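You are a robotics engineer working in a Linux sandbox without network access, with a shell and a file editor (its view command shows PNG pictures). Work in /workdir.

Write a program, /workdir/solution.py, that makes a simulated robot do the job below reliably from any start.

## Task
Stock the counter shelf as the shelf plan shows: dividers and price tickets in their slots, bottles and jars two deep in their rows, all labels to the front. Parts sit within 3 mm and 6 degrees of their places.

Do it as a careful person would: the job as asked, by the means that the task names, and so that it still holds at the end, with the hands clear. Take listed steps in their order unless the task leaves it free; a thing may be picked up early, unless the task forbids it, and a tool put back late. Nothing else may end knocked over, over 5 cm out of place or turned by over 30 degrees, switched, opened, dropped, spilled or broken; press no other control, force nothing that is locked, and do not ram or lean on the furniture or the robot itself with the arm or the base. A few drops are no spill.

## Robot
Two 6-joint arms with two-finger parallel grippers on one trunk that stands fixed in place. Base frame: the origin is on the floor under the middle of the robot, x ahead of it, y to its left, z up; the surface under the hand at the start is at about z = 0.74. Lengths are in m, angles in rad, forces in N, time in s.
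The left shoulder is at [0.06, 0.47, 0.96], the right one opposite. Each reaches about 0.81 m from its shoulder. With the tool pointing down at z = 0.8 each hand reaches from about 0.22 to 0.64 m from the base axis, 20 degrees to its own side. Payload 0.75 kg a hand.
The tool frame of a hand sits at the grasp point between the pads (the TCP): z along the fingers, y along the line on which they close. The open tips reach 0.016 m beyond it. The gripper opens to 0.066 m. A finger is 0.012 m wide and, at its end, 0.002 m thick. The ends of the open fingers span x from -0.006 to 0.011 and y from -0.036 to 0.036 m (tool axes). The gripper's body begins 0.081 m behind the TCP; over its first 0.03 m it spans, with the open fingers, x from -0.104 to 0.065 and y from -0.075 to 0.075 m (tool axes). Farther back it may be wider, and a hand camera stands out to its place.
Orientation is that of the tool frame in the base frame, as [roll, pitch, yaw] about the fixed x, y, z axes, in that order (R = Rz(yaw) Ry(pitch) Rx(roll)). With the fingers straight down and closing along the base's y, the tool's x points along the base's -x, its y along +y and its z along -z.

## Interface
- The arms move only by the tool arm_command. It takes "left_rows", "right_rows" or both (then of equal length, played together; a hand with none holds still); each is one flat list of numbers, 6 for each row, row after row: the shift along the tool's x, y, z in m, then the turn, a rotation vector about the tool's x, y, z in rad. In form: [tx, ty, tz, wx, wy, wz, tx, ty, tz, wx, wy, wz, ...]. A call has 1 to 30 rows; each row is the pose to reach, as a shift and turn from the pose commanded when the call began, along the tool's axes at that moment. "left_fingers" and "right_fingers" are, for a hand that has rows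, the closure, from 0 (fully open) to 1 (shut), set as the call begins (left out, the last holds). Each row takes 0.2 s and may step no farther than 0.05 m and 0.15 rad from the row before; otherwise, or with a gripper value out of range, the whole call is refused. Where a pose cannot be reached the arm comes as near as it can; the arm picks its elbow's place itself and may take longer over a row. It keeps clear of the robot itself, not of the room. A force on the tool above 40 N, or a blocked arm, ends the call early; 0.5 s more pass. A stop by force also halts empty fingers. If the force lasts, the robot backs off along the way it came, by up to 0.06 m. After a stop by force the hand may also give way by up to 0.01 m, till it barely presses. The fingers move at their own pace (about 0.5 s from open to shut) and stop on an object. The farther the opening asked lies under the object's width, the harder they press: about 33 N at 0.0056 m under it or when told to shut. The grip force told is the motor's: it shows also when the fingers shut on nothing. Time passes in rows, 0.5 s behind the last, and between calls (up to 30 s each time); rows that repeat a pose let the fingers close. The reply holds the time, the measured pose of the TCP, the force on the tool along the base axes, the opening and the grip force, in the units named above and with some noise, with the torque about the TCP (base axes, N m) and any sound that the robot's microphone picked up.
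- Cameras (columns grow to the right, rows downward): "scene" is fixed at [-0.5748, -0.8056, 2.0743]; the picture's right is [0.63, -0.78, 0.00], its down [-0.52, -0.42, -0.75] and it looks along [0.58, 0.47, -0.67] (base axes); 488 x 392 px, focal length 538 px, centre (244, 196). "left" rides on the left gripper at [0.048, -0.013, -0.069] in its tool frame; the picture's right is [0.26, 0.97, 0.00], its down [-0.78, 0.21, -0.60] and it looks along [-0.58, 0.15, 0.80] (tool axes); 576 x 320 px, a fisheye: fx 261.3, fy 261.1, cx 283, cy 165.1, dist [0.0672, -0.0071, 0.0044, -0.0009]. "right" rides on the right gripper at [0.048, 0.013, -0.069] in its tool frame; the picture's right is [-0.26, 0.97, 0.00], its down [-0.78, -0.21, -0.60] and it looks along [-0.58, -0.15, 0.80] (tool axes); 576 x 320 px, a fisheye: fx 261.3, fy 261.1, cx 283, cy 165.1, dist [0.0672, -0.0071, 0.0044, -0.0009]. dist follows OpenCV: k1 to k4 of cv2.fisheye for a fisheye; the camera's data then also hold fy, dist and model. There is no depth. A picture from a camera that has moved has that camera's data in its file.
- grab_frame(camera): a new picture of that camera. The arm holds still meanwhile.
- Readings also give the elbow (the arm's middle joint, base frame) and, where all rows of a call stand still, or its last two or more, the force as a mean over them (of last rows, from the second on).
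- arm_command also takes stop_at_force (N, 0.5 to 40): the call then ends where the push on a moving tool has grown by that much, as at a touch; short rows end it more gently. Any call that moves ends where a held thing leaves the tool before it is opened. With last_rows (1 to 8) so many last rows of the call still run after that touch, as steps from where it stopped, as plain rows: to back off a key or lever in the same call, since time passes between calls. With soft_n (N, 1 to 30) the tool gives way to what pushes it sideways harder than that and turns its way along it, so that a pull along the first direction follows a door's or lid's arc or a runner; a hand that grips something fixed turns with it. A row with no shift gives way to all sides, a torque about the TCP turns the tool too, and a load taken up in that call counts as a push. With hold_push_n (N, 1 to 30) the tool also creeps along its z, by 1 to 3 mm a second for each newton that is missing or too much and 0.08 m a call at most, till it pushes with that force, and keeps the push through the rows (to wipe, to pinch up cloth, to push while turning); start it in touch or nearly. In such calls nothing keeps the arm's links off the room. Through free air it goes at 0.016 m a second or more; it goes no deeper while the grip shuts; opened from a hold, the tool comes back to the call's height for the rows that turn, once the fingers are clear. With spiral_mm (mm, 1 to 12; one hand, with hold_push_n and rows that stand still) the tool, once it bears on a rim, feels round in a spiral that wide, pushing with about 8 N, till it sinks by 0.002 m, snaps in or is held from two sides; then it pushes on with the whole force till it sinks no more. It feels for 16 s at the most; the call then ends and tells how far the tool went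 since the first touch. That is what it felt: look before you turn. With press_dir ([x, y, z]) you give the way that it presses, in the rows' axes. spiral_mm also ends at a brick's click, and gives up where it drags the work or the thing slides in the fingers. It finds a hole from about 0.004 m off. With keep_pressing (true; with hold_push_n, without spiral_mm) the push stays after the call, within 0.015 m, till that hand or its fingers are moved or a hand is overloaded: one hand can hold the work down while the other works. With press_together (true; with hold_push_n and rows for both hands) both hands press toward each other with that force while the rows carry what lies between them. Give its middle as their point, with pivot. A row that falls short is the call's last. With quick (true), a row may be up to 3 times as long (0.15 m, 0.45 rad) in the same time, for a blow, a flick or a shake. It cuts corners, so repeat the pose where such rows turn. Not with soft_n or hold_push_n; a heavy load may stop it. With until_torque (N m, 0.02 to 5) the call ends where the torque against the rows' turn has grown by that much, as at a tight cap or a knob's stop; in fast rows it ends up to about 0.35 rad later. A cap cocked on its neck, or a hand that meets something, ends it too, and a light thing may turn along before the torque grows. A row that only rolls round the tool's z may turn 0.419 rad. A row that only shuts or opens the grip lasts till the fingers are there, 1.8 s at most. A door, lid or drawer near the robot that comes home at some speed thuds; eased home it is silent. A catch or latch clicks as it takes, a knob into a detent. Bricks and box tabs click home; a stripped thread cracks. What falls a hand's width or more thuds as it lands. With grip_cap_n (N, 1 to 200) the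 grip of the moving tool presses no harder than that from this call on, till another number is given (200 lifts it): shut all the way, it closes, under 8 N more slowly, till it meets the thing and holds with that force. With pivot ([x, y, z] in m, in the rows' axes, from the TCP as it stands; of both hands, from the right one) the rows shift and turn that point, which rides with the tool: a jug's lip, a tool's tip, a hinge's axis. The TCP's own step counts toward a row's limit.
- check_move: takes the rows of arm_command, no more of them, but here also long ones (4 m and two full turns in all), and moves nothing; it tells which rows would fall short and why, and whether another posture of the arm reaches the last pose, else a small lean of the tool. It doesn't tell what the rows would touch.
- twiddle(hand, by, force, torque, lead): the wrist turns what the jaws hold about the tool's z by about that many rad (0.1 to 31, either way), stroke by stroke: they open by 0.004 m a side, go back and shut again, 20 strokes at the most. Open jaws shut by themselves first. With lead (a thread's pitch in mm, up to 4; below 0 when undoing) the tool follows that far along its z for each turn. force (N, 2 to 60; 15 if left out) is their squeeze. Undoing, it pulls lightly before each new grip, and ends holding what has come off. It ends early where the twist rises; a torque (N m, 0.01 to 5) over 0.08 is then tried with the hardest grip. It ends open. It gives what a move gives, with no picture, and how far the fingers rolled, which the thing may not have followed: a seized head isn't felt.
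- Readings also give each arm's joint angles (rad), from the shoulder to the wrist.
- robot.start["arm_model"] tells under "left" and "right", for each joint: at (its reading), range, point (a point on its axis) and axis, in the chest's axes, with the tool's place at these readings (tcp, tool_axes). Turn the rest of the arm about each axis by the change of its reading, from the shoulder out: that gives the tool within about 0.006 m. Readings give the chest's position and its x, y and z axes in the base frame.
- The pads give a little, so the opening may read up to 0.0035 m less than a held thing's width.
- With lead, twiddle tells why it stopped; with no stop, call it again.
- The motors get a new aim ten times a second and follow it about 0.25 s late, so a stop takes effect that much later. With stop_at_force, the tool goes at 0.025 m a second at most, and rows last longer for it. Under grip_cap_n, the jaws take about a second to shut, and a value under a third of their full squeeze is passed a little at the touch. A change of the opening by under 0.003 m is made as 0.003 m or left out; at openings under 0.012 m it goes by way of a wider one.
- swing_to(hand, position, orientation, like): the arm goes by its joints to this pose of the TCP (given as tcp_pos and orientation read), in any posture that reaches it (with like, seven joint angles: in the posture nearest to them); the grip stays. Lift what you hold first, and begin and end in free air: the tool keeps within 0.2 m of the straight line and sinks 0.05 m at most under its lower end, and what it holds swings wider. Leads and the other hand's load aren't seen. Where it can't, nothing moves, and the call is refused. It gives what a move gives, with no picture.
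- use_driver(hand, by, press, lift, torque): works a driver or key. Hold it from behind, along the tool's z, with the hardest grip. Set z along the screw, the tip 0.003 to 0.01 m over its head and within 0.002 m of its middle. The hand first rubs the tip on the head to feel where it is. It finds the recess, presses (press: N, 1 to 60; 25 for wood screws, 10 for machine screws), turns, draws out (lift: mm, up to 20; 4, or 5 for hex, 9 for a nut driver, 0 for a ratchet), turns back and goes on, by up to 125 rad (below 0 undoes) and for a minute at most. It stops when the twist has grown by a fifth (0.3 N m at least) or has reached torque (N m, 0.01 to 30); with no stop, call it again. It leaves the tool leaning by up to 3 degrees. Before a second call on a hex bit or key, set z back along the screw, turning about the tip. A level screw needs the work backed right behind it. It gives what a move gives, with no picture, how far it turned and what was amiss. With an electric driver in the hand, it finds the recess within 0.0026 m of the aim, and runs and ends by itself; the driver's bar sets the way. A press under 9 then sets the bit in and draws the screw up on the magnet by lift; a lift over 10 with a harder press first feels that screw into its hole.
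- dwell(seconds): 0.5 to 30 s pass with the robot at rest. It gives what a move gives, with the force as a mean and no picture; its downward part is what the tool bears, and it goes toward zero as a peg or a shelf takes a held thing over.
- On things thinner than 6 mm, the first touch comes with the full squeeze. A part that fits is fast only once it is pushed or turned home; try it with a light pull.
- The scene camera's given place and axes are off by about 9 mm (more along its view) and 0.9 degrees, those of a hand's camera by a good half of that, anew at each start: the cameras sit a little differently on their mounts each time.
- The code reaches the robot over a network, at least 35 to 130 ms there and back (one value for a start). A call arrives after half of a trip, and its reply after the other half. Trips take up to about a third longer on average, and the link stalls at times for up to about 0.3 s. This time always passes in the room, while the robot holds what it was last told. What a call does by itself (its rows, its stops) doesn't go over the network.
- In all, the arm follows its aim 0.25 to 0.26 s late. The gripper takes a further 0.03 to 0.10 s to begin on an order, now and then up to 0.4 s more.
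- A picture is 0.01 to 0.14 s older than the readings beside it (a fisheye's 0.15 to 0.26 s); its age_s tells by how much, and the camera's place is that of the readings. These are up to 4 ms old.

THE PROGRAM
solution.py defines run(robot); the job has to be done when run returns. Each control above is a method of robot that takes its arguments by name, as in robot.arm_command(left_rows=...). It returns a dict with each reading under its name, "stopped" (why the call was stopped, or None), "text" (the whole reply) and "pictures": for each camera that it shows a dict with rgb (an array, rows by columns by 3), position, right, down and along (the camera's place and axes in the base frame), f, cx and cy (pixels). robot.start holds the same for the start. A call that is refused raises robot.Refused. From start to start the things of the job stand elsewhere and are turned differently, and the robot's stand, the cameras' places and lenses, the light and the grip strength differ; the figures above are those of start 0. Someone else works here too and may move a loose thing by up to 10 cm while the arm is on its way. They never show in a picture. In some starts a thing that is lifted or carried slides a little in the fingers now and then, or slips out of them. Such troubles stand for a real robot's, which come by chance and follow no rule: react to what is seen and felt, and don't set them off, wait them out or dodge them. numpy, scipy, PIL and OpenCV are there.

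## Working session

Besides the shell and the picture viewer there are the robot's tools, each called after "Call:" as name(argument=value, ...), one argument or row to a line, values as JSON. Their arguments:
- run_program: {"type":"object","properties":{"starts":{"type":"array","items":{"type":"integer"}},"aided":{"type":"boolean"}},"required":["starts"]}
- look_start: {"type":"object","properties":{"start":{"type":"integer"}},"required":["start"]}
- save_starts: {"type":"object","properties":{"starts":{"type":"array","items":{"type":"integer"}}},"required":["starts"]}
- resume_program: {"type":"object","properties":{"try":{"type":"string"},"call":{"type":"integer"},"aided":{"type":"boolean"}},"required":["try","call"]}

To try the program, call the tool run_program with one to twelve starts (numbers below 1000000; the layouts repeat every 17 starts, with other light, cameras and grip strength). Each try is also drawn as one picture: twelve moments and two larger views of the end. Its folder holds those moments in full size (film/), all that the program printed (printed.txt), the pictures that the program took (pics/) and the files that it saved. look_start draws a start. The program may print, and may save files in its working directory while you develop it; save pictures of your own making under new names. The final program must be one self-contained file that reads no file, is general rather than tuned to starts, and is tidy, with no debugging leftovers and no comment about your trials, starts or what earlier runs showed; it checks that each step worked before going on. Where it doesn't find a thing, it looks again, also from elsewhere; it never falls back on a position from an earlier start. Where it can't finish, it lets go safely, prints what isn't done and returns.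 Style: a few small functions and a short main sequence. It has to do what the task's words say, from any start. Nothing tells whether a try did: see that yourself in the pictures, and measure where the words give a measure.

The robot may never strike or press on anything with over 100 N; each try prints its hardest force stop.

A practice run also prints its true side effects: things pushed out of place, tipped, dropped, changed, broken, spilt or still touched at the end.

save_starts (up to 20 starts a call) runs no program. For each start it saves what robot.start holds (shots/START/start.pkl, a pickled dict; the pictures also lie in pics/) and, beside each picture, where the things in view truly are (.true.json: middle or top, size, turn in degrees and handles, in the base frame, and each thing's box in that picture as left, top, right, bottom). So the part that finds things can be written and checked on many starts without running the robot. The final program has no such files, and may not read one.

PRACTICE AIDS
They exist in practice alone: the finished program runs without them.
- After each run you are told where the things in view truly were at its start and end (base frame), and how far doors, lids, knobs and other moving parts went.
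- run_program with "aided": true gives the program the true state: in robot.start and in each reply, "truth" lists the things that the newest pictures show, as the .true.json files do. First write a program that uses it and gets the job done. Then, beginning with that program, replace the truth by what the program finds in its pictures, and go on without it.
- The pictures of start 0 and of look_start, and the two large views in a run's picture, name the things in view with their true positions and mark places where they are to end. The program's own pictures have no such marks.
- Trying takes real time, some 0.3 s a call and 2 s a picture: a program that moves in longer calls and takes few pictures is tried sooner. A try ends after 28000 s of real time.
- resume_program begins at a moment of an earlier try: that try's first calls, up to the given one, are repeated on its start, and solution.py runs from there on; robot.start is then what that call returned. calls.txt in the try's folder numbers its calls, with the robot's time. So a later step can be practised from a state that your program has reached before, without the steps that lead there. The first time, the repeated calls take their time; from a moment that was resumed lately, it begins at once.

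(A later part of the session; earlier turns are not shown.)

```bash
cd /workdir; cat src/d*.py src/e*.py
```

```text
# ---------------------------------------------------------------- the shelf, and calibration on it

COUNTER, FLOOR, RAIL_TOP, SIDE_TOP, BACK_TOP = .740, .770, .782, .815, .8395
RAIL, DEPTH, INNER, OUTER = .020, .160, .200, .206
DIVIDER_SLOTS = (.12, .04, -.04, -.12)
TICKET_SLOTS = {'coriander': .12, 'tandoori': 0., 'herb': -.08, 'cheese': -.16}
SHELF = [block((0, -OUTER, COUNTER), (RAIL, OUTER, RAIL_TOP - .001)),
         block((DEPTH, -OUTER, COUNTER), (DEPTH + .006, OUTER, BACK_TOP)),
         block((RAIL, INNER, COUNTER), (DEPTH, OUTER, SIDE_TOP)),
         block((RAIL, -INNER, COUNTER), (DEPTH, -OUTER, SIDE_TOP))]
REDDER, LESS_RED, DARKER, LIGHTER, ANY = (0, -.6, -.4), (1, 0, 0), (-.4, -.3, -.3), (.4, .3, .3), (0, 0, 0)


def slot_edges(eye, middle, half, counts, colour):
    out = []
    for axis in (0, 1):
        for sign in (1, -1):
            normal = np.eye(3)[axis] * sign
            along = np.eye(3)[1 - axis] * half[1 - axis] * (.9 if counts[axis] > 2 else .5)
            p = np.array(middle) + normal * half[axis] - Z * .00045
            if (eye - p) @ normal > eye[2] - p[2]:
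                p += .00045 * (normal + Z)
            out.append(edge(p - along, p + along, counts[axis], -normal, colour))
    return out


def shelf_edges(eye):
    """The shelf's edges that show well from this place."""
    out = [edge((DEPTH, -INNER, FLOOR), (DEPTH, INNER, FLOOR), 40, -X, LIGHTER),
           edge((DEPTH, -OUTER, BACK_TOP), (DEPTH, OUTER, BACK_TOP), 30, -Z, DARKER)]
    if not -.01 < eye[0] < 0:
        out.append(edge((0, -OUTER, RAIL_TOP), (0, OUTER, RAIL_TOP), 40, X, LESS_RED if eye[0] < 0 else REDDER))
    if not RAIL < eye[0] < 2 * RAIL:
        out.append(edge((RAIL, -OUTER, RAIL_TOP), (RAIL, OUTER, RAIL_TOP), 40, -X, REDDER if eye[0] < RAIL else LESS_RED))
    if not 0 < eye[0] < RAIL:
        x, z = (0, COUNTER + .001) if eye[0] < 0 else (RAIL, FLOOR)
        out.append(edge((x, -OUTER, z), (x, OUTER, z), 30, Z, REDDER))
    for s in (1, -1):
        within = s * eye[1] < OUTER
        out.append(edge((.002, s * OUTER, RAIL_TOP), (RAIL - .002, s * OUTER, RAIL_TOP), 4, -s * Y, REDDER if within else LESS_RED))
        out.append(edge((2 * RAIL, s * INNER, FLOOR), (DEPTH - .005, s * INNER, FLOOR), 8, -s * Y, LIGHTER))
        if within and eye[0] < -.02:
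            out.append(edge((0, s * OUTER, COUNTER + .005), (0, s * OUTER, RAIL_TOP - .003), 4, -s * Y, REDDER))
        if s * eye[1] < INNER - .02:
            out.append(edge((RAIL + .005, s * INNER, SIDE_TOP), (DEPTH - .005, s * INNER, SIDE_TOP), 8, -Z, DARKER))
    for y in DIVIDER_SLOTS:
        out += slot_edges(eye, (.0898, y, FLOOR), (.0622, .0025), (1, 12), DARKER)
    for y in TICKET_SLOTS.values():
        out += slot_edges(eye, (.0098, y, RAIL_TOP), (.003, .0308), (7, 2), (-1, 0, 0))
    return np.vstack(out)


def seek_shelf(view, span, step):
    """The camera's place after a search for the red rail, the pale floor and the slots, within span of the guess."""
    r, g, b = cv2.split(cv2.GaussianBlur(view.rgb, (0, 0), 1.5) + 8)
    red, pale = np.float32((r > 1.7 * g) & (r > 1.6 * b)), np.float32((b > 1.05 * r) & (b > 110) & (b < 1.5 * r))
    lines = cv2.morphologyEx(np.log(g), cv2.MORPH_BLACKHAT, np.ones((11, 11))).clip(0, .3) / .3
    lines = cv2.GaussianBlur(lines * cv2.dilate(pale, np.ones((9, 9))), (0, 0), 2)
    clues = [(lattice((.003, .017), np.linspace(-.2, .2, 21), [RAIL_TOP]), 4 * red - 2),
             (lattice(np.arange(.035, .16, .03), np.linspace(-.19, .19, 14), [FLOOR]), pale - .5),
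             (lattice(np.arange(.035, .15, .02), DIVIDER_SLOTS, [FLOOR]), 4 * lines),
             (lattice((.005, .015), (-.22, -.215, .215, .22), [RAIL_TOP]), -2 * red)]
    shifts = lattice(np.arange(-span, span, step), np.arange(-span, span, step), [0])
    yaws = np.radians(np.arange(-4, 4.1, 2) if span < .1 else np.arange(-12, 12.1, 3))
    score = np.array([sum(sample(image * view.free, view.project(P @ turn(2, yaw).T + shifts[:, None])).sum(1)
                          for P, image in clues) for yaw in yaws])
    i, k = np.unravel_index(score.argmax(), score.shape)
    return inv(upright(*shifts[k], yaws[i])) @ view.T


def track_shelf(view, T, reaches, boxes=(), spread=(.01,) * 3 + (.04,) * 3):
    """Fit the camera's place to the shelf's edges. Gives it, its information and the share of edges that agree."""
    guess, x = T, None
    for reach in reaches:
        edges = shelf_edges(T[:3, 3])
        edges = edges[view.sees(view.project(edges[:, :3], T)) & ~hidden(T[:3, 3], edges[:, :3], SHELF + list(boxes))]
        uv, normal, strength = find_edges(view, edges, T, reach)
        good = (strength > 3) & view.sees(uv)
        x, H, r = solve(lambda x: ((view.project(edges[good, :3], nudge(guess, x)) - uv[good]) * normal[good]).sum(1) * 4 / reach, spread, x)
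        T = nudge(guess, x)
    return T, H, (abs(r) < 2).sum() / max(len(edges), 60)


def fit_mount(arm, views):
    """The camera's place on the hand, from the open fingers' outline in the mean of some pictures."""
    view = views[0]
    grey = np.mean([v.rgb for v in views], (0, 3), np.float32)
    edges = np.vstack([part for a, b, c, d in both_fingers(FINGER_OUTLINE, view.opening)
                       for part in (edge(a, a + .95 * (b - a), 16, X), edge((3 * b + c) / 4, (b + 3 * c) / 4, 4, Z),
                                    edge(c + .06 * (d - c), d, 16, -X))])
    edges[:, 6:9] = np.cross(edges[:, 3:6], edges[:, :3] - arm.mount[:3, 3]) * np.sign(-edges[:, 1:2])
    uv, normal = edge_normals(view, edges, arm.mount)
    shifts = lattice(*[np.arange(-.016, .0161, .001)] * 3)
    tries = view.project(edges[:, :3] - shifts[:, None], arm.mount)
    light = np.log(cv2.GaussianBlur(grey, (0, 0), 1.5) + 15)
    score = np.minimum(sample(light, tries + 2.5 * normal) - sample(light, tries - 2.5 * normal), .6).mean(1)
    x = np.r_[shifts[score.argmax()] @ arm.mount[:3, :3], 0, 0, 0]
    for reach in (6, 4, 3, 2):
        uv, normal = edge_normals(view, edges, nudge(arm.mount, x))
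        steps, values = strips(grey, uv, normal, reach)
        offset, strength = strongest(steps, np.gradient(values, axis=1), reach)
        uv, good = uv + offset[:, None] * normal, strength > 2
        x, H, r = solve(lambda x: ((view.project(edges[good, :3], nudge(arm.mount, x)) - uv[good]) * normal[good]).sum(1) * 2,
                        [.005] * 6, x, outlier=reach / 2)
    if (abs(r) < 2).sum() < 40:
        raise Trouble(f'the {arm.name} camera does not show its fingers')
    return nudge(arm.mount, x), H


def whitening(information, floor):
    """The matrix that puts an error in units of its spread, given a fit's information and a further covariance."""
    return np.linalg.cholesky(inv(inv(information) + floor)).T


def fit_arm(arm, sightings, mount, mount_information):
    """Fit the joints' offsets, the base's place and the camera's mount to the camera places found on the shelf."""
    q, seen = np.array([s[0] for s in sightings]), np.array([s[1] for s in sightings])
    weights = []
    for joints, T, H in sightings:
        J = jacobian(lambda d: between(T, arm.tool(joints + d) @ mount), np.zeros(6))[1]
        weights.append(whitening(H / 4, J @ J.T * .0008 ** 2 + np.diag([.0002] * 3 + [.0005] * 3) ** 2))
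    mount_weight = whitening(mount_information / 4, np.diag([.0001] * 3 + [.0005] * 3) ** 2)
    level = upright(*arm.base[:2, 3], 0, yaw_of(arm.base))

    def take(x):
        arm.offset, arm.base, arm.mount = np.r_[0, x[:5]], nudge(level, x[5:11]), nudge(mount, x[11:])

    def errors(x):
        take(x)
        return np.r_[np.einsum('nij,nj->ni', weights, between(seen, arm.tool(q) @ arm.mount)).ravel(), mount_weight @ x[11:]]

    spread = [.01, .01, .05, .05, .05] + [.2, .2, .003, .0005, .0005, .2] + [.003] * 3 + [.006] * 3
    x = solve(errors, spread, outlier=1e3)[0]
    x, _, r = solve(errors, spread, x, outlier=2.5)
    take(x)
    return np.sqrt((r[:-6].reshape(-1, 6) ** 2).mean(1))


def unsurveyed():
    """Room that the goods and the posters may fill, for as long as they have not been looked at."""
    return [block((-.3, -.8, .7), (.6, .8, .85)), block((0, .2, .7), (.6, .8, .945)), block((.25, -.8, .7), (.6, .15, 1.02))]


def first_sighting(arm, view, span):
    """The best fit of the shelf in a view; the slots repeat, so the lanes beside the best guess are tried as well."""
    if span > .1:
        view.T = seek_shelf(view, span, .008)
    guess = seek_shelf(view, .04, .003)
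    fits = [track_shelf(view, shifted(guess, Y * shift), (8, 8, 6, 4, 3, 2, 2)) for shift in ((0, -.08, .08) if span > .1 else (0,))]
    return max(fits, key=lambda fit: fit[2])


def find_shelf(arm):
    """Set the arm's base roughly, from a picture taken high over the counter."""
    for x, y, heading in (.36, .06, -.3), (.42, -.02, -.6), (.32, .16, 0), (.44, .14, -.3):
        T = arm.drawn_in(pose((x, y * arm.side, 1.08), aim(heading * arm.side, .75, np.pi)))
        arm.swing(inverse_kinematics(arm.side, T))
        arm.grip(OPEN)
        arm.base = upright(-.48, 0, 0)
        view = arm.look()
        T, _, share = first_sighting(arm, view, .2)
        if share > .7:
            seen = T @ inv(arm.T @ arm.mount)
            ahead = apply(inv(seen), (DEPTH / 2, 0, FLOOR))
            arm.base = shifted(arm.base, ((DEPTH / 2, 0, FLOOR) - ahead) * (1, 1, 0))
            return view
    raise Trouble(f'the {arm.name} camera does not find the shelf')


def calibrate(arm):
    """Look at the shelf in many postures, and fit the arm's model to what is seen."""
    views = [find_shelf(arm)]
    for heading, tilt, roll in np.radians([(60, 45, 220), (20, 60, 180), (-20, 60, 180), (-40, 60, 220), (-60, 15, 220),
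                                           (-60, 0, 40), (60, 15, 40), (60, 30, -40)]):
        R = aim(-heading * arm.side, tilt, roll * arm.side)
        ray = R @ (-.33, .09 * arm.side, .94)
        eye = np.array([.06, .05 * arm.side, FLOOR]) - ray * .26 / -ray[2]
        for lift in (0, .03, .06):
            q = arm.joints(arm.drawn_in(pose(eye + lift * Z - R @ arm.mount[:3, 3], R), .585))
            if comfort(q) > 0 and arm.clearance(q, OPEN, unsurveyed()) > .03 and arm.route(arm.q, q, unsurveyed()):
                arm.go(q, unsurveyed())
                views.append(arm.look())
                break
    mount, information = fit_mount(arm, views)
    arm.mount, sightings = mount, {}
    for view in views + views:
        view.locate(arm)
        T, H, share = track_shelf(view, view.T, (6, 4, 3, 2, 2)) if len(sightings) > 3 else first_sighting(arm, view, .04)
        if share > .72:
            sightings[view] = view.q, T, H
            errors = fit_arm(arm, list(sightings.values()), mount, information)
    if len(sightings) < 5 or np.median(errors) > 2:
        raise Trouble(f'the {arm.name} arm cannot be calibrated on the shelf')
    arm.open_view = views[-1]


# ---------------------------------------------------------------- the goods

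class Thing:
    """One of the goods. T is the pose of the middle of its top; its print faces its own -y."""
    STANDING, HELD = (.005, .005, .0007, .01, .004, .1), (.004, .0005, .004, .005, .08, .005)

    def __init__(self, T, name=None):
        self.T, self.name, self.target = T, name, None
        self.stocked = self.lost = self.label_read = False
        self.failures = self.moves = 0

    def __str__(self):
        return ' '.join(filter(None, (self.name, type(self).__name__.lower())))

    def marks(self, T=None):
        """Points on it that a look should take in."""
        return np.vstack([skin(solid) for solid in self.solids(T)])[::2]

    def identify(self, views, solids):
        """Name the thing by its colours, and tell whether they fit its kind."""
        return True

    def visible_edges(self, view, T, solids):
        edges = self.edges(apply(inv(T), view.T[:3, 3]))
        return edges[view.shows(apply(T, edges[:, :3]), solids)]

    def ways(self, place):
        """The poses in which it sits rightly in a place."""
        return [place]

    def off(self, place):
        """How far it is from sitting in a place, as a share of what is allowed."""
        twists = between(np.array(self.ways(place)), self.T)
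        return np.maximum(np.linalg.norm(twists[:, :3], axis=1) / .003, np.linalg.norm(twists[:, 3:], axis=1) / np.radians(6)).min()

    def moved(self, frame, twist):
        return nudge(frame, twist) @ inv(frame) @ self.T

    def search(self, views, solids, frame, twists):
        """The twist, among these that move it along the frame's axes, with which its edges show most strongly."""
        score = 0
        for view in views:
            edges = self.visible_edges(view, self.T, solids)
            uv, normal = edge_normals(view, edges, inv(self.T) @ view.T)
            J = jacobian(lambda x: (view.project(edges[:, :3], inv(self.moved(frame, x)) @ view.T) * normal).sum(1), np.zeros(6))[1]
            steps, slope = edge_slopes(view, edges, uv, normal, 40)
            slope = np.sqrt(slope.clip(0, 25)) * view.sees(uv[:, None] + steps[:, None] * normal[:, None])
            at = np.rint((twists @ J.T - steps[0]) * 2).astype(int).clip(0, len(steps) - 1)
            score = score + slope[np.arange(len(edges)), at].sum(1)
        return twists[np.argmax(score)]

    def track(self, views, solids, frame, spread, x=np.zeros(6), reaches=(4, 3, 2, 2)):
        """Fit the pose to the edges in the views, by a twist x along the frame's axes. Gives it and the share of edges that agree."""
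        for reach in reaches:
            T, found, count = self.moved(frame, x), [], 0
            for view in views:
                edges = self.visible_edges(view, T, solids)
                uv, normal, strength = find_edges(view, edges, inv(T) @ view.T, reach)
                good = (strength > 2.5) & view.sees(uv)
                found.append((view, edges[good, :3], uv[good], normal[good]))
                count += len(edges)
            x, _, r = solve(lambda x: np.concatenate([((view.project(P, inv(self.moved(frame, x)) @ view.T) - uv) * normal).sum(1)
                                                      for view, P, uv, normal in found]) * 3 / reach, spread, x)
        return self.moved(frame, x), (abs(r) < 1.8).sum() / max(count, 20)


class Plate(Thing):
    """A flat part: LENGTH along its x, THICK along its y."""
    LIFT, WEIGHT, MAY_TILT, PLAY = .04, .5, True, 0

    def solids(self, T=None):
        x, y, T = self.LENGTH / 2, self.THICK / 2, self.T if T is None else T
        return [block((cut - x, -y, -self.HEIGHT), (x - cut, y, cut - self.ROUND / 2), T) for cut in {0, self.ROUND / 2}]

    @classmethod
    def grasps(cls):
        """Tool poses with the pads on the two faces, just under the top, and a cost for each."""
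        heading, tilt, roll, shift = lattice((0, np.pi), np.radians(np.arange(0, 76, 5)), (0, np.pi), cls.SHIFTS).T
        R = aim(heading, tilt, roll)
        return pose(np.outer(shift * np.cos(heading), X) - .013 * Z - R @ PAD, R), .2 * abs(tilt - .4) + .5 * abs(shift) / cls.LENGTH

    def off(self, place):
        """How far it is from sitting in a slot, as a share of what is allowed; the slot itself guides it sideways and lengthwise."""
        twist = min(between(np.array(self.ways(place)), self.T), key=np.linalg.norm)
        return abs(twist / (.008, .008, .004, .2, .1, .1)).max()

    def outline(self):
        """Corners (x, 0, z), clockwise as seen from the front."""
        arc = np.linspace(0, np.pi / 2, 4 if self.ROUND else 1)
        right = np.c_[self.LENGTH / 2 - self.ROUND * (1 - np.sin(arc)), 0 * arc, -self.ROUND * (1 - np.cos(arc))]
        right = np.vstack([right, (self.LENGTH / 2, 0, -self.HEIGHT)])
        return np.vstack([right[::-1] * (-1, 1, 1), right])

    def edges(self, eye):
        """Seen from the side, the outline of the face; seen from above, both edges of the top and the ends."""
        corners, out, frontal = self.outline(), [], abs(eye[1]) > .55 * np.linalg.norm(eye)
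        ahead = np.roll(corners, -1, 0)
        normals = np.cross(unit(ahead - corners), Y)
        facing = ((eye - corners) * normals).sum(1) > 0
        for k, (a, b, normal) in enumerate(zip(corners, ahead, normals)):
            count = int(np.linalg.norm(b - a) / .004) + 1
            for side in (1, -1):
                shift, face_shows = Y * side * self.THICK / 2, side * eye[1] > self.THICK / 2
                if face_shows and frontal:
                    out.append(edge(a + shift, b + shift, count, -normal, self.face_step(normal, side)))
                elif face_shows and facing[k]:
                    out.append(edge(a + shift, b + shift, count, -side * Y, LIGHTER if normal[2] > .7 else ANY))
                elif (face_shows or facing[k]) and not frontal:
                    out.append(edge(a + shift, b + shift, count, -normal if face_shows else -side * Y))
            if facing[k] != facing[k - 1] and not frontal:
                out.append(edge(a - Y * self.THICK / 4, a + Y * self.THICK / 4, 3, -normal - normals[k - 1]))
        return np.vstack(out)

    @classmethod
    def candidates(cls, view, middle, span, z):
        """Poses, best first, at which the view shows a pale strip like this part's top edge."""
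        size, gap, length = int(span * 2000), int(cls.THICK * 1000) + 1, int((cls.LENGTH - cls.ROUND) * 1000)
        red, _, blue, free = cv2.split(view.from_above(middle, span, z))
        layers = cv2.merge([np.log(blue + 10) - .6 * np.log(red + 10), np.float32(blue > .8 * red), free])
        found = []
        for yaw in np.arange(-90, 90, 1.5):
            M = cv2.getRotationMatrix2D((size / 2, size / 2), yaw, 1)
            shade, pale, free = cv2.split(cv2.blur(cv2.warpAffine(layers, M, (size, size)), (5, 3)))
            ridge = np.minimum(shade - np.roll(shade, gap, 0), shade - np.roll(shade, -gap, 0)).clip(-.05, .15) / .15
            ridge *= pale * cv2.erode(free, np.ones((2 * gap + 1, 1)))
            beyond = cv2.blur(ridge, (14, 1)).clip(0)
            score = cv2.blur(ridge, (length, 1)) - .3 * (np.roll(beyond, length // 2 + 14, 1) + np.roll(beyond, -length // 2 - 14, 1))
            for v, u in np.argwhere((score > .4) & (score == cv2.dilate(score, np.ones((15, 31))))):
                xy = cv2.invertAffineTransform(M) @ (u, v, 1) / 1000 + middle[:2] - span
                found.append((score[v, u], upright(*xy, z, np.radians(yaw))))
        out = []
        for _, T in sorted(found, key=lambda f: -f[0]):
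            if all((abs(between(other, T)[:2]) > (.8 * cls.LENGTH, .012)).any() for other in out):
                out.append(T)
        return out

    def colours(self, views, solids, depths):
        """Logarithms of the colours that show on the top edge (depth 0) or on the faces, against each view's brightness."""
        out = [np.zeros((1, 3))]
        for view in views:
            eye = apply(inv(self.T), view.T[:3, 3])
            points = apply(self.T, lattice(np.linspace(-.44, .44, 25) * self.LENGTH, [any(depths) * np.sign(eye[1]) * self.THICK / 2], -np.array(depths)))
            if abs(eye[1]) > .1 * eye[2] or not any(depths):
                out.append(np.log(sample(view.rgb, view.project(points[view.shows(points, solids)])) + 10) - np.log(view.brightness))
        return np.vstack(out)


class Divider(Plate):
    LENGTH, THICK, HEIGHT, ROUND, STORED, SHELVED = .124, .004, .064, .014, .810, .820
    COUNT, ALIKE, SOUGHT_AT, SPREAD = 4, 4, (-.05, .32, .8), (.08, .08, 0)
    GRIPPED, OPENING, SUNK, DIP, INSET, SHIFTS = .003, .024, .014, .09, .0038, (0, -.015, -.03, -.042)
    SEEN_FROM = (-.3, -.4, 1), (-.6, .5, 1), (-.8, -.6, 1), (0, 0, 1), (-1, 0, 1)

    def places(self):
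        return [upright(.0898, y, self.SHELVED) for y in DIVIDER_SLOTS]

    @staticmethod
    def face_step(normal, side):
        return DARKER

    def ways(self, place):
        return [place, place @ upright(0, 0, 0, np.pi)]

    def identify(self, views, solids):
        top, face = (np.median(self.colours(views, solids, depths), 0) for depths in ([0], (.007, .012, .02)))
        return top[2] > top[0] - .05 and face.mean() + .1 < top.mean() < .35 and face.mean() < -.12 and face[2] > face[0] - .4


class Ticket(Plate):
    LENGTH, THICK, HEIGHT, ROUND, STORED, SHELVED = .060, .005, .048, 0, .796, .818
    COUNT, ALIKE, SOUGHT_AT, SPREAD = 4, 1, (-.09, 0, .79), (.04, .18, 0)
    GRIPPED, OPENING, SUNK, DIP, INSET, SHIFTS = .004, .018, .012, .13, .006, (.01, 0, -.01, -.02)
    SEEN_FROM = (-.8, -.1, 1), (-1, .1, .6), (-.4, 0, 1), (-.8, -.6, 1), (-.8, .6, 1)
    # The logarithms of red to green and of green to blue in each header, against the white top edge.
    HEADERS = {'coriander': (-.04, -.05), 'tandoori': (.55, .1), 'herb': (-.17, .21), 'cheese': (.18, .46)}

    def places(self):
        return [upright(.0098, TICKET_SLOTS[self.name], self.SHELVED, -np.pi / 2)]

    @staticmethod
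    def face_step(normal, side):
        return (0, -.3, -.7) if normal[2] > .7 and side < 0 else ANY

    def edges(self, eye):
        header = edge((-.027, -.0025, -.017), (.027, -.0025, -.017), 10, -Z, (0, .3, .7))
        return np.vstack([super().edges(eye)] + [header] * int(eye[1] < -.4 * eye[2]))

    def identify(self, views, solids):
        self.T = self.T @ upright(0, 0, 0, np.pi * (self.T[0, 1] < 0))
        top, header = np.median(self.colours(views, solids, [0]), 0), self.colours(views, solids, (.005, .009, .013))
        header = np.median(header[header.min(1) <= np.median(header.min(1))], 0) - top
        self.name = min(self.HEADERS, key=lambda name: np.linalg.norm(np.diff(header) + self.HEADERS[name]))
        self.dev = header, top  # DEV
        return top.mean() > .1 and top[2] > top[0] - .22 and header.min() < -.6
```

```bash
cd /workdir; cut -c1-200 src/f_a*.py | head -20; cat src/f_c*.py src/g*.py
```

```text
SHADES = ' .:-+*#@'
# The print all round each label, from behind to behind in steps of 3 degrees.
LABELS = {
    'coriander': [
        '                                              .:---:::::----::::::----::..              .............                   ',
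        '                                                .......::................               ..::::::::::::::.               ',
        '                        ......     ......      ..::::::::.:::::::::::...     ...::::..  ...          ..                 ',
        '                        .........:+#@@@##+:    .::::::::::::::---:::::::..   .-+*###*-:..........                       ',
        '                               ..-*#@@@@#*:.        ..::::::::::::.        .:--+*####+-..   ...........                 ',
        '                           ......:-**##**-.         ..:::::::::::::......  .:-+**#***-:..   .........::..               ',
        '                        .......    .-++++-..     ..-+**##############*+-:.....:-*#*+-:...............::::               ',
        '                        ..........:-***-:.......:-*#@@@@@@@@@@@@@@@@#*-:........ ....   ..::::::::....:::               '],
    'tandoori': [
        '                          .                      .--:.:-+-::-::-:++::.                   ::---++++-. ...:..             ',
        '                        ......                   .:--++------::-----+-.                 .:-++-----:. ...:....           ',
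        '               .:--:   .....::...   :+***:  .....   ... .......:..  .......    .--:     ...:::.     .:-::.....          ',
        '               .---:.  ..::...:..  .-*@@#:  :+-+++***+++--*+-++*++-.++*#+*+: .-*#*-.   ....::..  ...:-:::......   .     ',
        '               .:--:.  ..:.....    -#@@#*:  .--++++++-------------:.+-+*--: ..:::....  ...::--:.....::..:....  .....    ',
        '               .::::   ........    .:-:. ..          .:.        .:...     ....-*##*-:...:::---:....::::::..... ......   ',
        '                      ..........    .---...........:+#@@*+-:-*###*-..   .....:*@@@#*-::::::--:::::.::::::..........     ',
TURNS = 72
LANES = {'coriander': (.08, .16), 'tandoori': (0,), 'herb': (-.08,), 'cheese': (-.16,)}
ROWS = .125, .055


def rim(radius, z, angles, inward, colour):
    """Edge rows along a level circle. Inward is given as (outward from the axis, up)."""
    out = np.c_[np.cos(angles), np.sin(angles), 0 * angles]
    return np.c_[out * radius + Z * z, np.cross(Z, out), out * inward[0] + Z * inward[1], np.tile(colour, (len(angles), 1))]


def flanks(eye, radius, top, bottom, count, colour):
    """Edge rows along the two sides of an upright cylinder's outline."""
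    angles = np.arctan2(eye[1], eye[0]) + np.arccos(min(radius / np.hypot(*eye[:2]), 1)) * np.array([1, -1])
    return [edge(radius * out + Z * top, radius * out + Z * bottom, count, -out, colour) for out in turn(2, angles) @ X]


class Container(Thing):
    """A bottle or a jar, with a coloured cap."""
    STANDING, LIFT, MAY_TILT, PLAY = (.005, .005, .0007, .001, .001, 1e-4), .065, False, .003

    def places(self):
        return [upright(x, y, self.SHELVED, -np.pi / 2) for x in ROWS for y in LANES[self.name]]

    def solids(self, T=None):
        return [column(radius, low, high, self.T if T is None else T) for radius, low, high in self.PROFILE]

    @classmethod
    def grasps(cls):
        """Tool poses with the pads on the cap, by tilt and roll and then by heading, and a cost for each tilt and roll."""
        tilt, roll = lattice(np.radians(np.arange(0, 91, 10)), (0, np.pi)).T
        R = aim(np.arange(TURNS) * 2 * np.pi / TURNS, tilt[:, None], roll[:, None])
        return pose(-.011 * Z - R @ PAD, R), .1 * abs(tilt - .7)

    def cap_edges(self, eye):
        toward, half = np.arctan2(eye[1], eye[0]), np.arccos(min(self.CAP / np.hypot(*eye[:2]), 1))
        angles = np.linspace(-np.pi, np.pi, int(self.CAP * 1600), endpoint=False)
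        near = abs(angles) < half
        out = [rim(self.CAP - .0003, -.0003, toward + angles[~near if eye[2] > 0 else near], (-1, -.1), self.TINT)]
        if half:
            out += [rim(self.CAP, -self.SKIRT, toward + angles[abs(angles) < half - .3], (0, 1), self.TINT),
                    *flanks(eye, self.CAP, -.003, .003 - self.SKIRT, 5, self.TINT)]
        return out

    def edges(self, eye):
        out = self.cap_edges(eye)
        top, bottom = self.LABEL
        if np.hypot(*eye[:2]) > self.RADIUS + .4 * (eye[2] - top):
            out += [*flanks(eye, self.RADIUS + .0002, top - .002, bottom - .006, 12, (0, 0, 0)),
                    rim(self.RADIUS, top, np.arctan2(eye[1], eye[0]) + np.linspace(-1, 1, 15), (0, -1), (0, .3, .7))]
        return np.vstack(out)

    def unwrap(self, view, heights, solids):
        """The colours all round the body, degree by degree from behind, and how well each of them shows."""
        out = turn(2, np.radians(np.arange(360) + .5)) @ Y
        points = apply(self.T, out * self.RADIUS + Z * heights[:, None, None])
        to_eye = view.T[:3, 3] - points
        facing = (unit(to_eye) * (out @ self.T[:3, :3].T)).sum(-1).clip(.15) - .15
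        return sample(view.rgb, view.project(points)) + 8, facing / np.linalg.norm(to_eye, axis=-1) * view.shows(points, solids)

    def ink(self, view, solids):
        """How much darker than the paper the label is, in eight rows, and how well each place shows."""
        rgb, weight = self.unwrap(view, np.linspace(*self.LABEL, 36)[2:-2], solids)
        light = np.float32(np.log(rgb @ (.25, .25, .5)))
        paper = cv2.blur(cv2.dilate(light * (weight > 0), np.ones((17, 9))), (9, 5))
        dark = np.sqrt((paper - light).clip(.04, .9)).reshape(8, 4, 360).mean(1)
        return gaussian_filter1d(dark, 1, mode='wrap'), weight.reshape(8, 4, 360).min(1)

    def read_label(self, views, solids=()):
        """The turn about its axis by which the label's print stands off this pose, and how well the print matches."""
        pattern = np.array([[SHADES.index(c) for c in row] for row in LABELS[self.name]], float)
        pattern = gaussian_filter1d(pattern.repeat(3, 1), 1.2, mode='wrap')
        patterns = np.array([np.roll(pattern, shift, 1) for shift in range(-180, 180)])
        score, total = np.zeros(360), 1e-9
        for view in views:
            ink, weight = self.ink(view, solids)
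            a, b = (x - (x * weight).sum(-1, keepdims=True) / (weight.sum(-1, keepdims=True) + 1e-9) for x in (patterns, ink))
            match = (a * b * weight).sum((1, 2)) / np.sqrt((a * a * weight).sum((1, 2)) * (b * b * weight).sum() + 1e-9)
            score, total = score + match * weight.sum() * min((weight > 0).sum() / 500, 1), total + weight.sum()
        return np.radians(score.argmax() - 180), score.max() / total

    @classmethod
    def candidates(cls, view, middle, span, z):
        """Poses, best first, at which the view shows a disc like this kind's cap."""
        image, radius = view.from_above(middle, span, z), cls.CAP * 1000
        free = image[..., 3].copy()
        tint = cls.tinted(image[..., :3] + 8) * free
        reach = np.hypot(*np.indices((81, 81)) - 40)
        disc, ring = np.float32(reach < radius - 1), np.float32(abs(reach - radius - 3) < 2)
        inside = cv2.filter2D(tint, -1, disc / disc.sum())
        covered = inside / (cv2.filter2D(free, -1, disc / disc.sum()) + 1e-3)
        score = covered - .5 * cv2.filter2D(tint, -1, ring / ring.sum())
        out = []
        peaks = np.argwhere((score == cv2.dilate(score, np.ones((21, 21)))) & (score > .62) & (covered > .9) & (inside > .5))
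        for v, u in sorted(peaks, key=lambda peak: -score[tuple(peak)]):
            T = upright(*middle[:2] - span + (u / 1000, v / 1000), z)
            if all(np.linalg.norm(T - other) > 2 * cls.RADIUS - .01 for other in out):
                out.append(T)
        return out


class Jar(Container):
    RADIUS, HEIGHT, CAP, SKIRT, STORED, SHELVED, TINT = .027, .088, .026, .021, .832, .858, (-.4, -.3, .7)
    PROFILE, LABEL = [(RADIUS, -HEIGHT, 0)], (-.039, -.070)
    COUNT, ALIKE, SOUGHT_AT, SPREAD = 6, 6, (.03, -.36, .82), (.12, .08, 0)
    GRIPPED, OPENING, WEIGHT = .051, OPEN, 2.3
    SEEN_FROM = (-.5, .3, 1), (-.4, -.6, 1), (-1, 0, 1), (0, 0, 1), (0, .7, 1)
    # The logarithms of red to green and of green to blue in each dip.
    HUES = {'tandoori': (1, .35), 'herb': (-.45, 1), 'cheese': (.35, 1)}

    def identify(self, views, solids):
        heights = np.r_[np.arange(-.038, -.026, .002), np.arange(-.079, -.072, .002)]
        rgb, weight = (np.concatenate(part) for part in zip(*(self.unwrap(view, heights, solids) for view in views)))
        hue = -np.diff(np.log(rgb))
        hue = (hue * (weight * (hue ** 2).sum(-1) * (rgb.argmin(-1) == 2))[..., None]).sum((0, 1))
        self.name = max(self.HUES, key=lambda name: hue @ unit(np.array(self.HUES[name])))
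        return True

    @staticmethod
    def tinted(rgb):
        return rgb[..., 2] > 1.8 * rgb[..., :2].max(-1)


class Bottle(Container):
    RADIUS, HEIGHT, CAP, SKIRT, STORED, SHELVED, TINT = .0235, .196, .0148, .022, .940, .966, (.7, -.4, -.3)
    PROFILE, LABEL = [(RADIUS, -HEIGHT, -.055), (.019, -.055, -.035), (CAP, -.035, 0)], (-.113, -.166)
    COUNT, ALIKE, SOUGHT_AT, SPREAD = 4, 4, (.2, .31, .92), (.09, .08, 0)
    GRIPPED, OPENING, WEIGHT = .028, .048, 3.2
    SEEN_FROM = (-.6, -.3, 1), (-1, .4, .8), (-.7, -.7, .7), (-.2, 0, 1), (-1, 0, .5)

    def identify(self, views, solids):
        self.name = 'coriander'
        return True

    @staticmethod
    def tinted(rgb):
        return (rgb[..., 0] > 2 * rgb[..., 1:].max(-1)) & (rgb[..., 0] > 90)


# ---------------------------------------------------------------- the scene

FIXTURES = SHELF + [block((-.3, -.8, .7), (.6, .8, FLOOR)), block((.25, -.8, .7), (.6, .15, 1.02))]
UNDERFOOT = SHELF + [block((-.3, -.8, .7), (.6, .8, .759)), block((0, -OUTER, .7), (DEPTH, OUTER, FLOOR))]


def on_shelf(T):
    return -.012 < T[0, 3] < DEPTH + .02 and abs(T[1, 3]) < OUTER + .012


class Scene:
    """The two arms and the goods that have been found."""

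    def __init__(self, robot):
        self.arms, self.things = (Arm(robot, 'left'), Arm(robot, 'right')), []
        self.arms[0].other, self.arms[1].other = self.arms[::-1]

    def nearest(self, point):
        return min(self.arms, key=lambda arm: np.linalg.norm(arm.shoulder - point))

    def goods(self, but=None):
        """The room that the goods fill; what is lost counts where it was last."""
        return [solid for thing in self.things if thing is not but for solid in thing.solids()]

    def known(self, kind=Thing):
        return [thing for thing in self.things if isinstance(thing, kind) and not thing.lost]

    def holder(self, thing):
        return next((arm for arm in self.arms if arm.load is thing), None)

    def vacant(self, place, thing):
        return gap(np.array([(*place[:2, 3], FLOOR + .03)]), np.zeros(1), self.goods(thing)) > .012

    def obstacles(self, arm, room=ELBOW_ROOM):
        """All that the arm has to keep clear of."""
        return FIXTURES + self.goods(arm.load) + arm.other.solids(room=room)

    def anchored(self, view):
        """The view with its camera's place corrected by the shelf's edges, if enough of them show."""
        T, _, share = track_shelf(view, view.T, (5, 3, 2, 2), self.goods() + view.screens, (.0015,) * 3 + (.005,) * 3)
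        if share > .6:
            view.T = T
        return view

    def prepare(self):
        """Lift both hands clear, and calibrate one arm after the other."""
        for arm in self.arms:
            arm.swing(arm.joints(shifted(arm.T, Z * max(1.06 - arm.T[2, 3], 0))))
        for arm in self.arms:
            arm.swing(arm.home())
        for arm in self.arms:
            calibrate(arm)
            self.park(arm, unsurveyed())

    def park(self, arm, solids=()):
        """Send an arm home, unless it is there; the other goes first if it stands in the way."""
        if abs(arm.home() - arm.target).max() > .2:
            if not arm.way_to(arm.home(), self.obstacles(arm) + [*solids]):
                home = arm.other.home(arm.other.T[:3, :3] if arm.other.load else None)
                arm.other.go(home, self.obstacles(arm.other) + [*solids])
            arm.go(arm.home(), self.obstacles(arm) + [*solids])

    def sort_out(self, kind, views, count, middle, z):
        """Of all that looks like this kind in any of the views, the ones that hold up best in all of them."""
        found, out, known = {}, [], [solid for thing in self.known() for solid in thing.solids()]
        for view in views:
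            for T in kind.candidates(view, middle, .28, z)[:12]:
                thing = kind(T)
                if view.shows(T[None, :3, 3], UNDERFOOT + known)[0] and all(np.linalg.norm((T - other.T)[:3, 3]) > .006 for other in found):
                    thing.T, found[thing] = thing.track(views, UNDERFOOT + known, T, kind.STANDING, reaches=(6, 4, 3, 2))
        for thing in sorted(found, key=found.get, reverse=True):
            marks = thing.marks()
            if (len(out) < count and found[thing] > .5 and gap(marks, np.zeros(len(marks)), known) > .002 and thing.identify(views, UNDERFOOT + known)
                    and sum(other.name == thing.name for other in self.known(kind) + out) < kind.ALIKE):
                out.append(thing)
                known += thing.solids()
        return out

    def lose(self, lost):
        """Give up on where a thing was taken to be; if that was in the supply, on its like there as well."""
        for thing in self.known(type(lost)):
            if thing is lost or not on_shelf(thing.T) and not on_shelf(lost.T):
                thing.lost, thing.stocked = True, False

    def missing(self, kind):
        return kind.COUNT - len(self.known(kind))

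    def admit(self, thing):
        """Take in a thing that has been found, in place of the nearest of its kind that is lost."""
        lost = [other for other in self.things if other.lost and type(other) is type(thing)]
        if lost:
            self.things.remove(min(lost, key=lambda other: np.linalg.norm((other.T - thing.T)[:2, 3])))
        self.things.append(thing)

    def survey(self, kind, shelved=False):
        """Find the missing things of this kind, in their supply or else on the shelf, from as many sides as it takes."""
        middle, spread, z = ((DEPTH / 2, 0, kind.SHELVED), (.06, .16, 0), kind.SHELVED) if shelved else (kind.SOUGHT_AT, kind.SPREAD, kind.STORED)
        aimed_at, views, found = np.array(middle), [], []
        for toward in kind.SEEN_FROM:
            arm = self.nearest(aimed_at + .1 * np.array(toward))
            self.park(arm.other, unsurveyed())
            marks = aimed_at + lattice(np.linspace(-1, 1, 5), np.linspace(-1, 1, 7), [0]) * spread
            if arm.face(marks, toward, .28, self.obstacles(arm) + unsurveyed()):
                views.append(arm.look())
                found = self.sort_out(kind, views, self.missing(kind), np.array(middle), z)
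            if len(found) == self.missing(kind) and len(views) > 2:
                break
            if found:
                aimed_at = (aimed_at + 2 * np.mean([thing.T[:3, 3] for thing in found], 0)) / 3
        for thing in found:
            self.admit(thing)

    def search(self, kind):
        """Look for the missing things of this kind, first where they were lost."""
        shelved = any(thing.lost and on_shelf(thing.T) for thing in self.things if isinstance(thing, kind))
        for where in shelved, not shelved:
            if self.missing(kind):
                self.survey(kind, where)
```

```bash
cd /workdir; cat src/h*.py src/i*.py
```

```text
# ---------------------------------------------------------------- choosing grasps

def backed_off(T):
    """The tool's pose before it takes a thing and after it has left it."""
    return shifted(T, .02 * Z - .042 * T[..., :3, 2])


def grasps_of(thing):
    """The grasps that keep the hand itself off a thing, and their costs, which are shaken up anew after each failure."""
    grasps, costs = thing.grasps()
    costs = costs + np.random.default_rng(thing.failures).uniform(0, .2 * min(thing.failures, 3), len(costs))
    for side in (1, -1):
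        points, radii = hand_balls(thing.OPENING, side)
        fit = gap(apply(grasps.reshape(len(costs), -1, 4, 4)[:, 0], points), radii, thing.solids(np.eye(4))) > .003
        grasps, costs = grasps[fit], costs[fit]
    return grasps, costs


def strain(arm, T, thing, solids):
    """How hard it is for the arm to take or leave a thing with each of these tool poses: 0 at ease, inf not at all."""
    q = arm.joints(np.array([T, backed_off(T), lifted(thing, T)]))
    ease = np.minimum((comfort(q).min(0) + .03) / .25, 1)
    for posture in q[:2]:
        fit = ease > 0
        ease[fit] = np.minimum(ease[fit], (arm.clearance(posture[fit], thing.OPENING, solids) - .002) / .01)
    return np.where(ease > 0, (1 - ease) ** 2, np.inf)


def lifted(thing, T):
    """A pose raised by as much as draws the thing clear of what it stands in."""
    return shifted(T, Z * thing.LIFT)


def can_carry(scene, arm, thing, grasp, goal):
    return arm.route(*arm.joints(np.array([lifted(thing, thing.T), lifted(thing, goal)]) @ grasp), FIXTURES + scene.goods(thing),
                     thing.OPENING, type(thing)(inv(grasp))) is not None


def plan_container(scene, thing, goal):
    """The arm, the grasp and the place for a container's next move. Where one move cannot turn the label far enough,
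    it is set down on the way, where it stood or on a free place of the shelf."""
    grasps, costs = grasps_of(thing)
    solids, step = FIXTURES + scene.goods(thing), 2 * np.pi / TURNS
    needed = wrap(yaw_of(goal) - yaw_of(thing.T))
    steps = round(needed / step)
    rolled = (np.arange(TURNS)[:, None] + np.arange(TURNS)) % TURNS
    free = [p for p in lattice(ROWS, sum(LANES.values(), ()), [thing.SHELVED])
            if scene.vacant(pose(p), thing) and np.linalg.norm(p - goal[:3, 3]) > .01]
    start = upright(*thing.T[:3, 3], steps * step - needed)

    def strains(T):
        """By arm, tilt and roll, and heading: the cost, and the angles of the two joints that roll."""
        return np.stack([np.dstack([strain(arm, T @ grasps, thing, solids) + costs[:, None], arm.joints(T @ grasps)[..., 3::2]])
                         for arm in scene.arms]).transpose(3, 0, 1, 2).astype(np.float32)

    def moves(a, b):
        """Costs by turn, arm, tilt and roll, and heading. No joint can roll the long way round with the load upright."""
        b = np.moveaxis(b[..., rolled], 3, 1)
        return np.where((abs(a[1] - b[1]) > np.pi) | (abs(a[2] - b[2]) > np.pi), np.inf, 1 + a[0] + b[0])

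    first, places, there = strains(start), [], []
    for more in [goal[:3, 3]], [thing.T[:3, 3], *free]:
        places, there = places + more, there + [strains(pose(p)) for p in more]
        hops = np.array([[moves(a, b).min((1, 2, 3)) for b in there] for a in there])
        to_go = np.full((len(places), TURNS), np.inf)
        to_go[0, 0] = 0
        for _ in range(5):
            to_go = np.minimum(to_go, (hops[..., None] + to_go[:, rolled[-np.arange(TURNS)]]).min((1, 2)))
        total = np.array([moves(first, b) + rest[(steps - np.arange(TURNS)) % TURNS, None, None, None] for b, rest in zip(there, to_go)])
        for _ in range(12):
            place, by, hand, k, heading = np.unravel_index(total.argmin(), total.shape)
            if total.min() > (2.3 if len(places) == 1 else 99):
                break
            grasp = inv(thing.T) @ start @ grasps[k, heading]
            target = upright(*places[place], yaw_of(goal) + (by - steps) * step)
            if can_carry(scene, scene.arms[hand], thing, grasp, target):
                return scene.arms[hand], grasp, target
            total[place, :, hand, k, np.arange(heading - 2, heading + 3) % TURNS] = np.inf
    raise Trouble(f'no hand can bring the {thing} to its place')


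def entry(thing, slot, hold, dip):
    """The tool's pose that puts a plate's lower corner nearest to the fingers at the mouth of a slot, a little in from its end,
    with the plate dipped by this angle. Gives that corner in the tool frame, and the way toward that end."""
    near = np.copysign(1, apply(inv(hold), PAD)[0])
    corner = np.array([near * thing.LENGTH / 2, 0, -thing.HEIGHT])
    tilted = pose(corner + (-near * thing.INSET, 0, thing.SUNK), turn(1, near * dip)) @ pose(-corner)
    return slot @ tilted @ inv(hold), apply(hold, corner), near * slot[:3, 0]


def slot_strain(scene, arm, thing, slot, grasps):
    entering = np.array([entry(thing, slot, inv(grasp), thing.DIP)[0] for grasp in grasps])
    return np.maximum(*(strain(arm, T, thing, FIXTURES + scene.goods(thing)) for T in (slot @ grasps, entering)))


def meeting_place(scene):
    """Where a plate goes from one hand to the other, in free air between the shoulders."""
    return upright(*(scene.arms[0].shoulder + scene.arms[1].shoulder)[:2] / 2 + (.27, 0), .95, -np.pi / 2)


def taking_costs(giver, q, thing, T, grasps, costs):
    """Add to the costs of the grasps what it takes the other hand to get hold of a plate at T, with the giver in the posture q."""
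    fit, costs = costs < np.inf, costs.copy()
    costs[fit] += strain(giver.other, T @ grasps[fit], thing, giver.solids(q, thing.OPENING))
    return costs


def onward_costs(scene, arm, thing, place, passes, grasps, costs):
    """Add to the costs of the grasps what it takes to get a plate from this hand into its slot, with so many hand-overs."""
    if not passes:
        return costs + np.min([slot_strain(scene, arm, thing, slot, grasps) for slot in thing.ways(place)], 0)
    meeting, (takes, later) = meeting_place(scene), grasps_of(thing)
    later = onward_costs(scene, arm.other, thing, place, passes - 1, takes, later)
    costs = costs + .3 + strain(arm, meeting @ grasps, thing, FIXTURES + scene.goods(thing))
    for k in np.flatnonzero(costs < np.inf):
        costs[k] += taking_costs(arm, arm.joints(meeting @ grasps[k]), thing, meeting, takes, later).min()
    return costs


def plan_plate(scene, thing, place):
    """The arm and the grasp with which to pick a plate up, unless it is held already, and how often to hand it over."""
    holder, best = scene.holder(thing), (np.inf,)
    for passes in range(3):
        for arm in [holder] if holder else scene.arms:
            if holder:
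                grasps, costs = inv(arm.hold)[None], np.array([0. if passes else thing.failures - 1])
            else:
                grasps, costs = grasps_of(thing)
                costs = costs + strain(arm, thing.T @ grasps, thing, FIXTURES + scene.goods(thing))
            costs = onward_costs(scene, arm, thing, place, passes, grasps, costs)
            best = min(best, (costs.min(), arm, grasps[costs.argmin()], passes), key=lambda plan: plan[0])
        if best[0] < .6 * (passes + 1):
            break
    if best[0] == np.inf:
        raise Trouble(f'no hand can bring the {thing} to its slot')
    return best[1:]


# ---------------------------------------------------------------- moves

LEVEL_TWISTS = lattice(*[np.linspace(-.008, .008, 17)] * 2, [0], [0], [0], np.radians(np.arange(-4, 5)))
PLANE_TWISTS = lattice(np.linspace(-.012, .012, 17), [0], np.linspace(-.012, .012, 17), [0], np.radians(np.arange(-10, 11)), [0])


def slid(hold, toward):
    """A hold after as much of the change toward another as a load can make by sliding and turning between the pads."""
    pad = pose(PAD)
    return nudge(pad, between(pad, toward @ inv(hold) @ pad) * (1, 0, 1, 0, 1, 0)) @ inv(pad) @ hold


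def refine(scene, thing, views, frame=None):
    """Fit a thing's pose afresh: as one that stands, or as one that slides and turns in the xz plane of a frame."""
    solids, holder = UNDERFOOT + scene.goods(thing), scene.holder(thing)
    frame = holder.T @ pose(PAD) if holder else frame
    frame, twists, spread = (thing.T, LEVEL_TWISTS, thing.STANDING) if frame is None else (frame, PLANE_TWISTS, thing.HELD)
    T, share = thing.track(views, solids, frame, spread, thing.search(views, solids, frame, twists))
    if share < .45:
        raise Trouble(f'the {thing} is not seen where it should be')
    if holder:
        hold = slid(holder.hold, inv(holder.T) @ T)
        if np.linalg.norm(thing.marks(hold) - thing.marks(holder.hold), axis=1).max() > thing.PLAY:
            holder.hold = hold
    thing.T = holder.T @ holder.hold if holder else T


def read_label(scene, thing, views):
    """Set a container's name and the turn about its axis from its label; in a hand, only if that turn is well off."""
    solids, holder = UNDERFOOT + scene.goods(thing), scene.holder(thing)
    if holder or not thing.label_read:
        thing.identify(views, solids)
    angle, score = thing.read_label(views, solids)
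    thing.label_read |= score > .6
    if score > .6 and (abs(angle) > .17 or not holder):
        thing.T = thing.T @ upright(0, 0, 0, angle)
        if holder:
            holder.hold = inv(holder.T) @ thing.T


def look_again(scene, thing, arm):
    """Pictures of a thing in or under this hand: the other hand's, and its own unless that shows the thing edge-on."""
    return [scene.anchored(hand.look()) for hand in (arm.other, arm)[:1 if isinstance(thing, Plate) else 2]]


def inspect(scene, arm, place=None, tools=()):
    """Let the other hand look at the load from the side, and fit where it sits in the fingers. That hand keeps clear of
    the place where the load is to go, and of the tool poses that this will take."""
    thing, other = arm.load, arm.other
    later = thing.solids(place) + [solid for T in tools for solid in arm.solids(arm.joints(arm.drawn_in(T, .604)), thing.OPENING, ELBOW_ROOM)]
    side = arm.T[:3, 1] * np.sign(arm.T[:3, 1] @ (other.shoulder - thing.T[:3, 3] - .3 * X))
    toward = side + (-.5, 0, .5) + np.random.default_rng(thing.failures).normal(0, .35, 3) * bool(thing.failures)
    if not other.face(np.vstack([thing.marks(), thing.marks(place)[::2]]), toward, .1 + thing.HEIGHT / 2, scene.obstacles(other) + later):
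        raise Trouble(f'the {other.name} arm finds no place to look from')
    views = look_again(scene, thing, arm)
    refine(scene, thing, views)
    return views


def take(scene, arm, thing, grasp):
    """Close a hand on a thing, after one more look from just before it if it stands free."""
    arm.grip(thing.OPENING)
    arm.go(arm.joints(backed_off(thing.T @ grasp)), scene.obstacles(arm, 0))
    if not scene.holder(thing):
        refine(scene, thing, [arm.look()])
    arm.line(thing.T @ grasp)
    arm.settle(arm.target, PAD, (.0015, .0015, .003), 3)
    arm.grip(0)
    if not arm.holds(thing):
        raise Trouble(f'the {arm.name} hand has not caught the {thing}')
    arm.load, arm.hold = thing, slid(inv(grasp), inv(arm.T) @ thing.T)


def pick(scene, arm, thing, grasp):
    scene.park(arm.other)
    take(scene, arm, thing, grasp)
    arm.rise(thing.LIFT)


def carry(scene, arm, T):
    """Bring the load to this pose."""
    scene.park(arm.other)
    arm.go(arm.joints(T @ inv(arm.hold)), scene.obstacles(arm))


def release(arm, away=None):
    """Open a hand and draw it back, or shift it by away."""
    thing, arm.load, T = arm.load, None, arm.tool(arm.target)
    arm.grip(thing.OPENING)
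    arm.line(backed_off(T) if away is None else shifted(T, away), .008)


def hand_over(scene, giver, place, passes):
    """Pass a plate to the other hand, which takes it as suits its slot and the hand-overs that are to follow."""
    thing, taker, (grasps, costs) = giver.load, giver.other, grasps_of(giver.load)
    carry(scene, giver, meeting_place(scene))
    inspect(scene, giver)
    costs = taking_costs(giver, giver.q, thing, thing.T, grasps, onward_costs(scene, taker, thing, place, passes, grasps, costs))
    if costs.min() == np.inf:
        raise Trouble(f'the {taker.name} hand cannot take the {thing} over')
    take(scene, taker, thing, grasps[costs.argmin()])
    release(giver, .08 * giver.side * Y + .015 * Z)


def bear_down(arm, tool, point, deepest):
    """Lower a point of the tool frame through its place till it bears on something with a few newtons, or is this deep."""
    free = arm.miss(arm.target, point)[2]
    for depth in np.arange(-.001, deepest + .008, .0015):
        arm.follow([arm.raised(tool, -depth)])
        trailing = arm.miss(arm.target, point)[2]
        if trailing > max(free, 0) + .0025 or depth - trailing > deepest:
            break


def slide_in(arm, slot):
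    """Lower one corner of a plate into a slot. If it lands on the rim, sweep it across with the arm's upright joint alone, which keeps
    the pressure on, till it drops in. Then draw it to the slot's end, lower the other corner and push. Tells whether it went in."""
    thing = arm.load
    tool, corner, along = entry(thing, slot, arm.hold, thing.DIP)
    axes, dip = np.array([along, slot[:3, 1], -Z]), thing.DIP * thing.LENGTH

    def corner_now():
        return axes @ (apply(arm.T, corner) - apply(tool, corner))

    def move(to, pace=.002, tool=tool):
        arm.line(shifted(tool, to @ axes), pace, pressing=True)
        return corner_now()[2]

    arm.line(shifted(tool, Z * .01))
    arm.settle(arm.raised(tool, .003), corner, abs(slot[:3, :3]) @ (.002, .0007, .002), 3)
    bear_down(arm, tool, corner, .003)
    lever = axes[1] @ np.cross(Z, slot[:3, 3] - arm.shoulder) * -arm.side
    for aside in .002, -.002, .004, -.004:
        if corner_now()[2] < .002:
            arm.ease(arm.target + ((aside - corner_now()[1]) / lever, .001, 0, 0, 0, 0), .0008)
    along, aside, depth = corner_now()
    if depth < .001 or move((along, aside, .6 * dip + .001)) < .0025:
        return False
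    move((thing.INSET + .0025, aside, .6 * dip + .002))
    move((thing.INSET + .002, aside, dip + .003))
    move((thing.INSET + .001, aside, thing.SUNK + .004), .003, entry(thing, slot, arm.hold, 0)[0])
    return thing.off(slot) < 1


def insert(scene, arm, place):
    """Put the plate that a hand holds into its slot."""
    thing = arm.load
    slot = min(thing.ways(place), key=lambda slot: slot_strain(scene, arm, thing, slot, inv(arm.hold)[None])[0])
    for _ in range(3):
        carry(scene, arm, lifted(thing, slot))
        seated = slot @ inv(arm.hold)
        inspect(scene, arm, slot, (entry(thing, slot, arm.hold, thing.DIP)[0], seated, backed_off(seated)))
        if slide_in(arm, slot):
            refine(scene, thing, look_again(scene, thing, arm))
            if thing.off(place) < 1:
                release(arm)
                return refine(scene, thing, look_again(scene, thing, arm), thing.T)
        arm.rise(thing.LIFT)
    raise Trouble(f'the {thing} does not go into its slot')


def touch_down(arm, tool, foot):
    """Lower a point of the tool frame onto the floor where this tool pose puts it, and rest it there."""
    arm.line(shifted(tool, Z * .014), .008)
    arm.settle(arm.raised(tool, .005), foot, (.001, .001, .003))
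    for depth in .005, .008, .011:
        arm.ease(arm.raised(tool, -depth), .0015)
        if apply(arm.T, foot)[2] < FLOOR + .003:
            break


def lower(arm, tool):
    """Stand the load down with this tool pose, again if its foot comes down amiss, and let go."""
    thing, foot = arm.load, apply(arm.hold, (0, 0, -arm.load.HEIGHT))
    place = apply(tool, foot)
    arm.line(lifted(thing, tool))
    for _ in range(3):
        touch_down(arm, tool, foot)
        miss = (apply(arm.T, foot) - place) * (1, 1, 0)
        if np.linalg.norm(miss) < .0012:
            break
        tool = shifted(tool, -.5 * miss.clip(-.002, .002))
    standing = upright(*apply(arm.T, foot)[:2], thing.SHELVED, yaw_of(thing.T))
    release(arm)
    thing.T = standing


def set_down(scene, arm, place):
    """Stand a container on a place, with its label turned as nearly as the arm can as the place asks."""
    thing = arm.load
    carry(scene, arm, lifted(thing, place))
    standing = place @ inv(arm.hold)
    read_label(scene, thing, inspect(scene, arm, place, (standing, backed_off(standing))))
    wrong = yaw_of(inv(place) @ thing.T) + np.radians(np.arange(-14, 15))
    tools = shifted(place, .001 * Z) @ pose((0, 0, 0), turn(2, wrong)) @ inv(arm.hold)
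    lower(arm, tools[np.argmin(abs(wrap(wrong)) + 9 * strain(arm, tools, thing, FIXTURES + scene.goods(thing)).clip(1, 2))])
    views = look_again(scene, thing, arm)
    refine(scene, thing, views)
    read_label(scene, thing, views)


def put_away(scene, arm):
    """Give up on a load: bring it over its place if that can be done, lower it till it bears, and let go."""
    thing = arm.load
    with suppress(Trouble):
        carry(scene, arm, lifted(thing, thing.target))
    while arm.T[2, 3] < arm.tool(arm.target)[2, 3] + .01:
        arm.line(shifted(arm.tool(arm.target), -.006 * Z), .003)
    release(arm)
```

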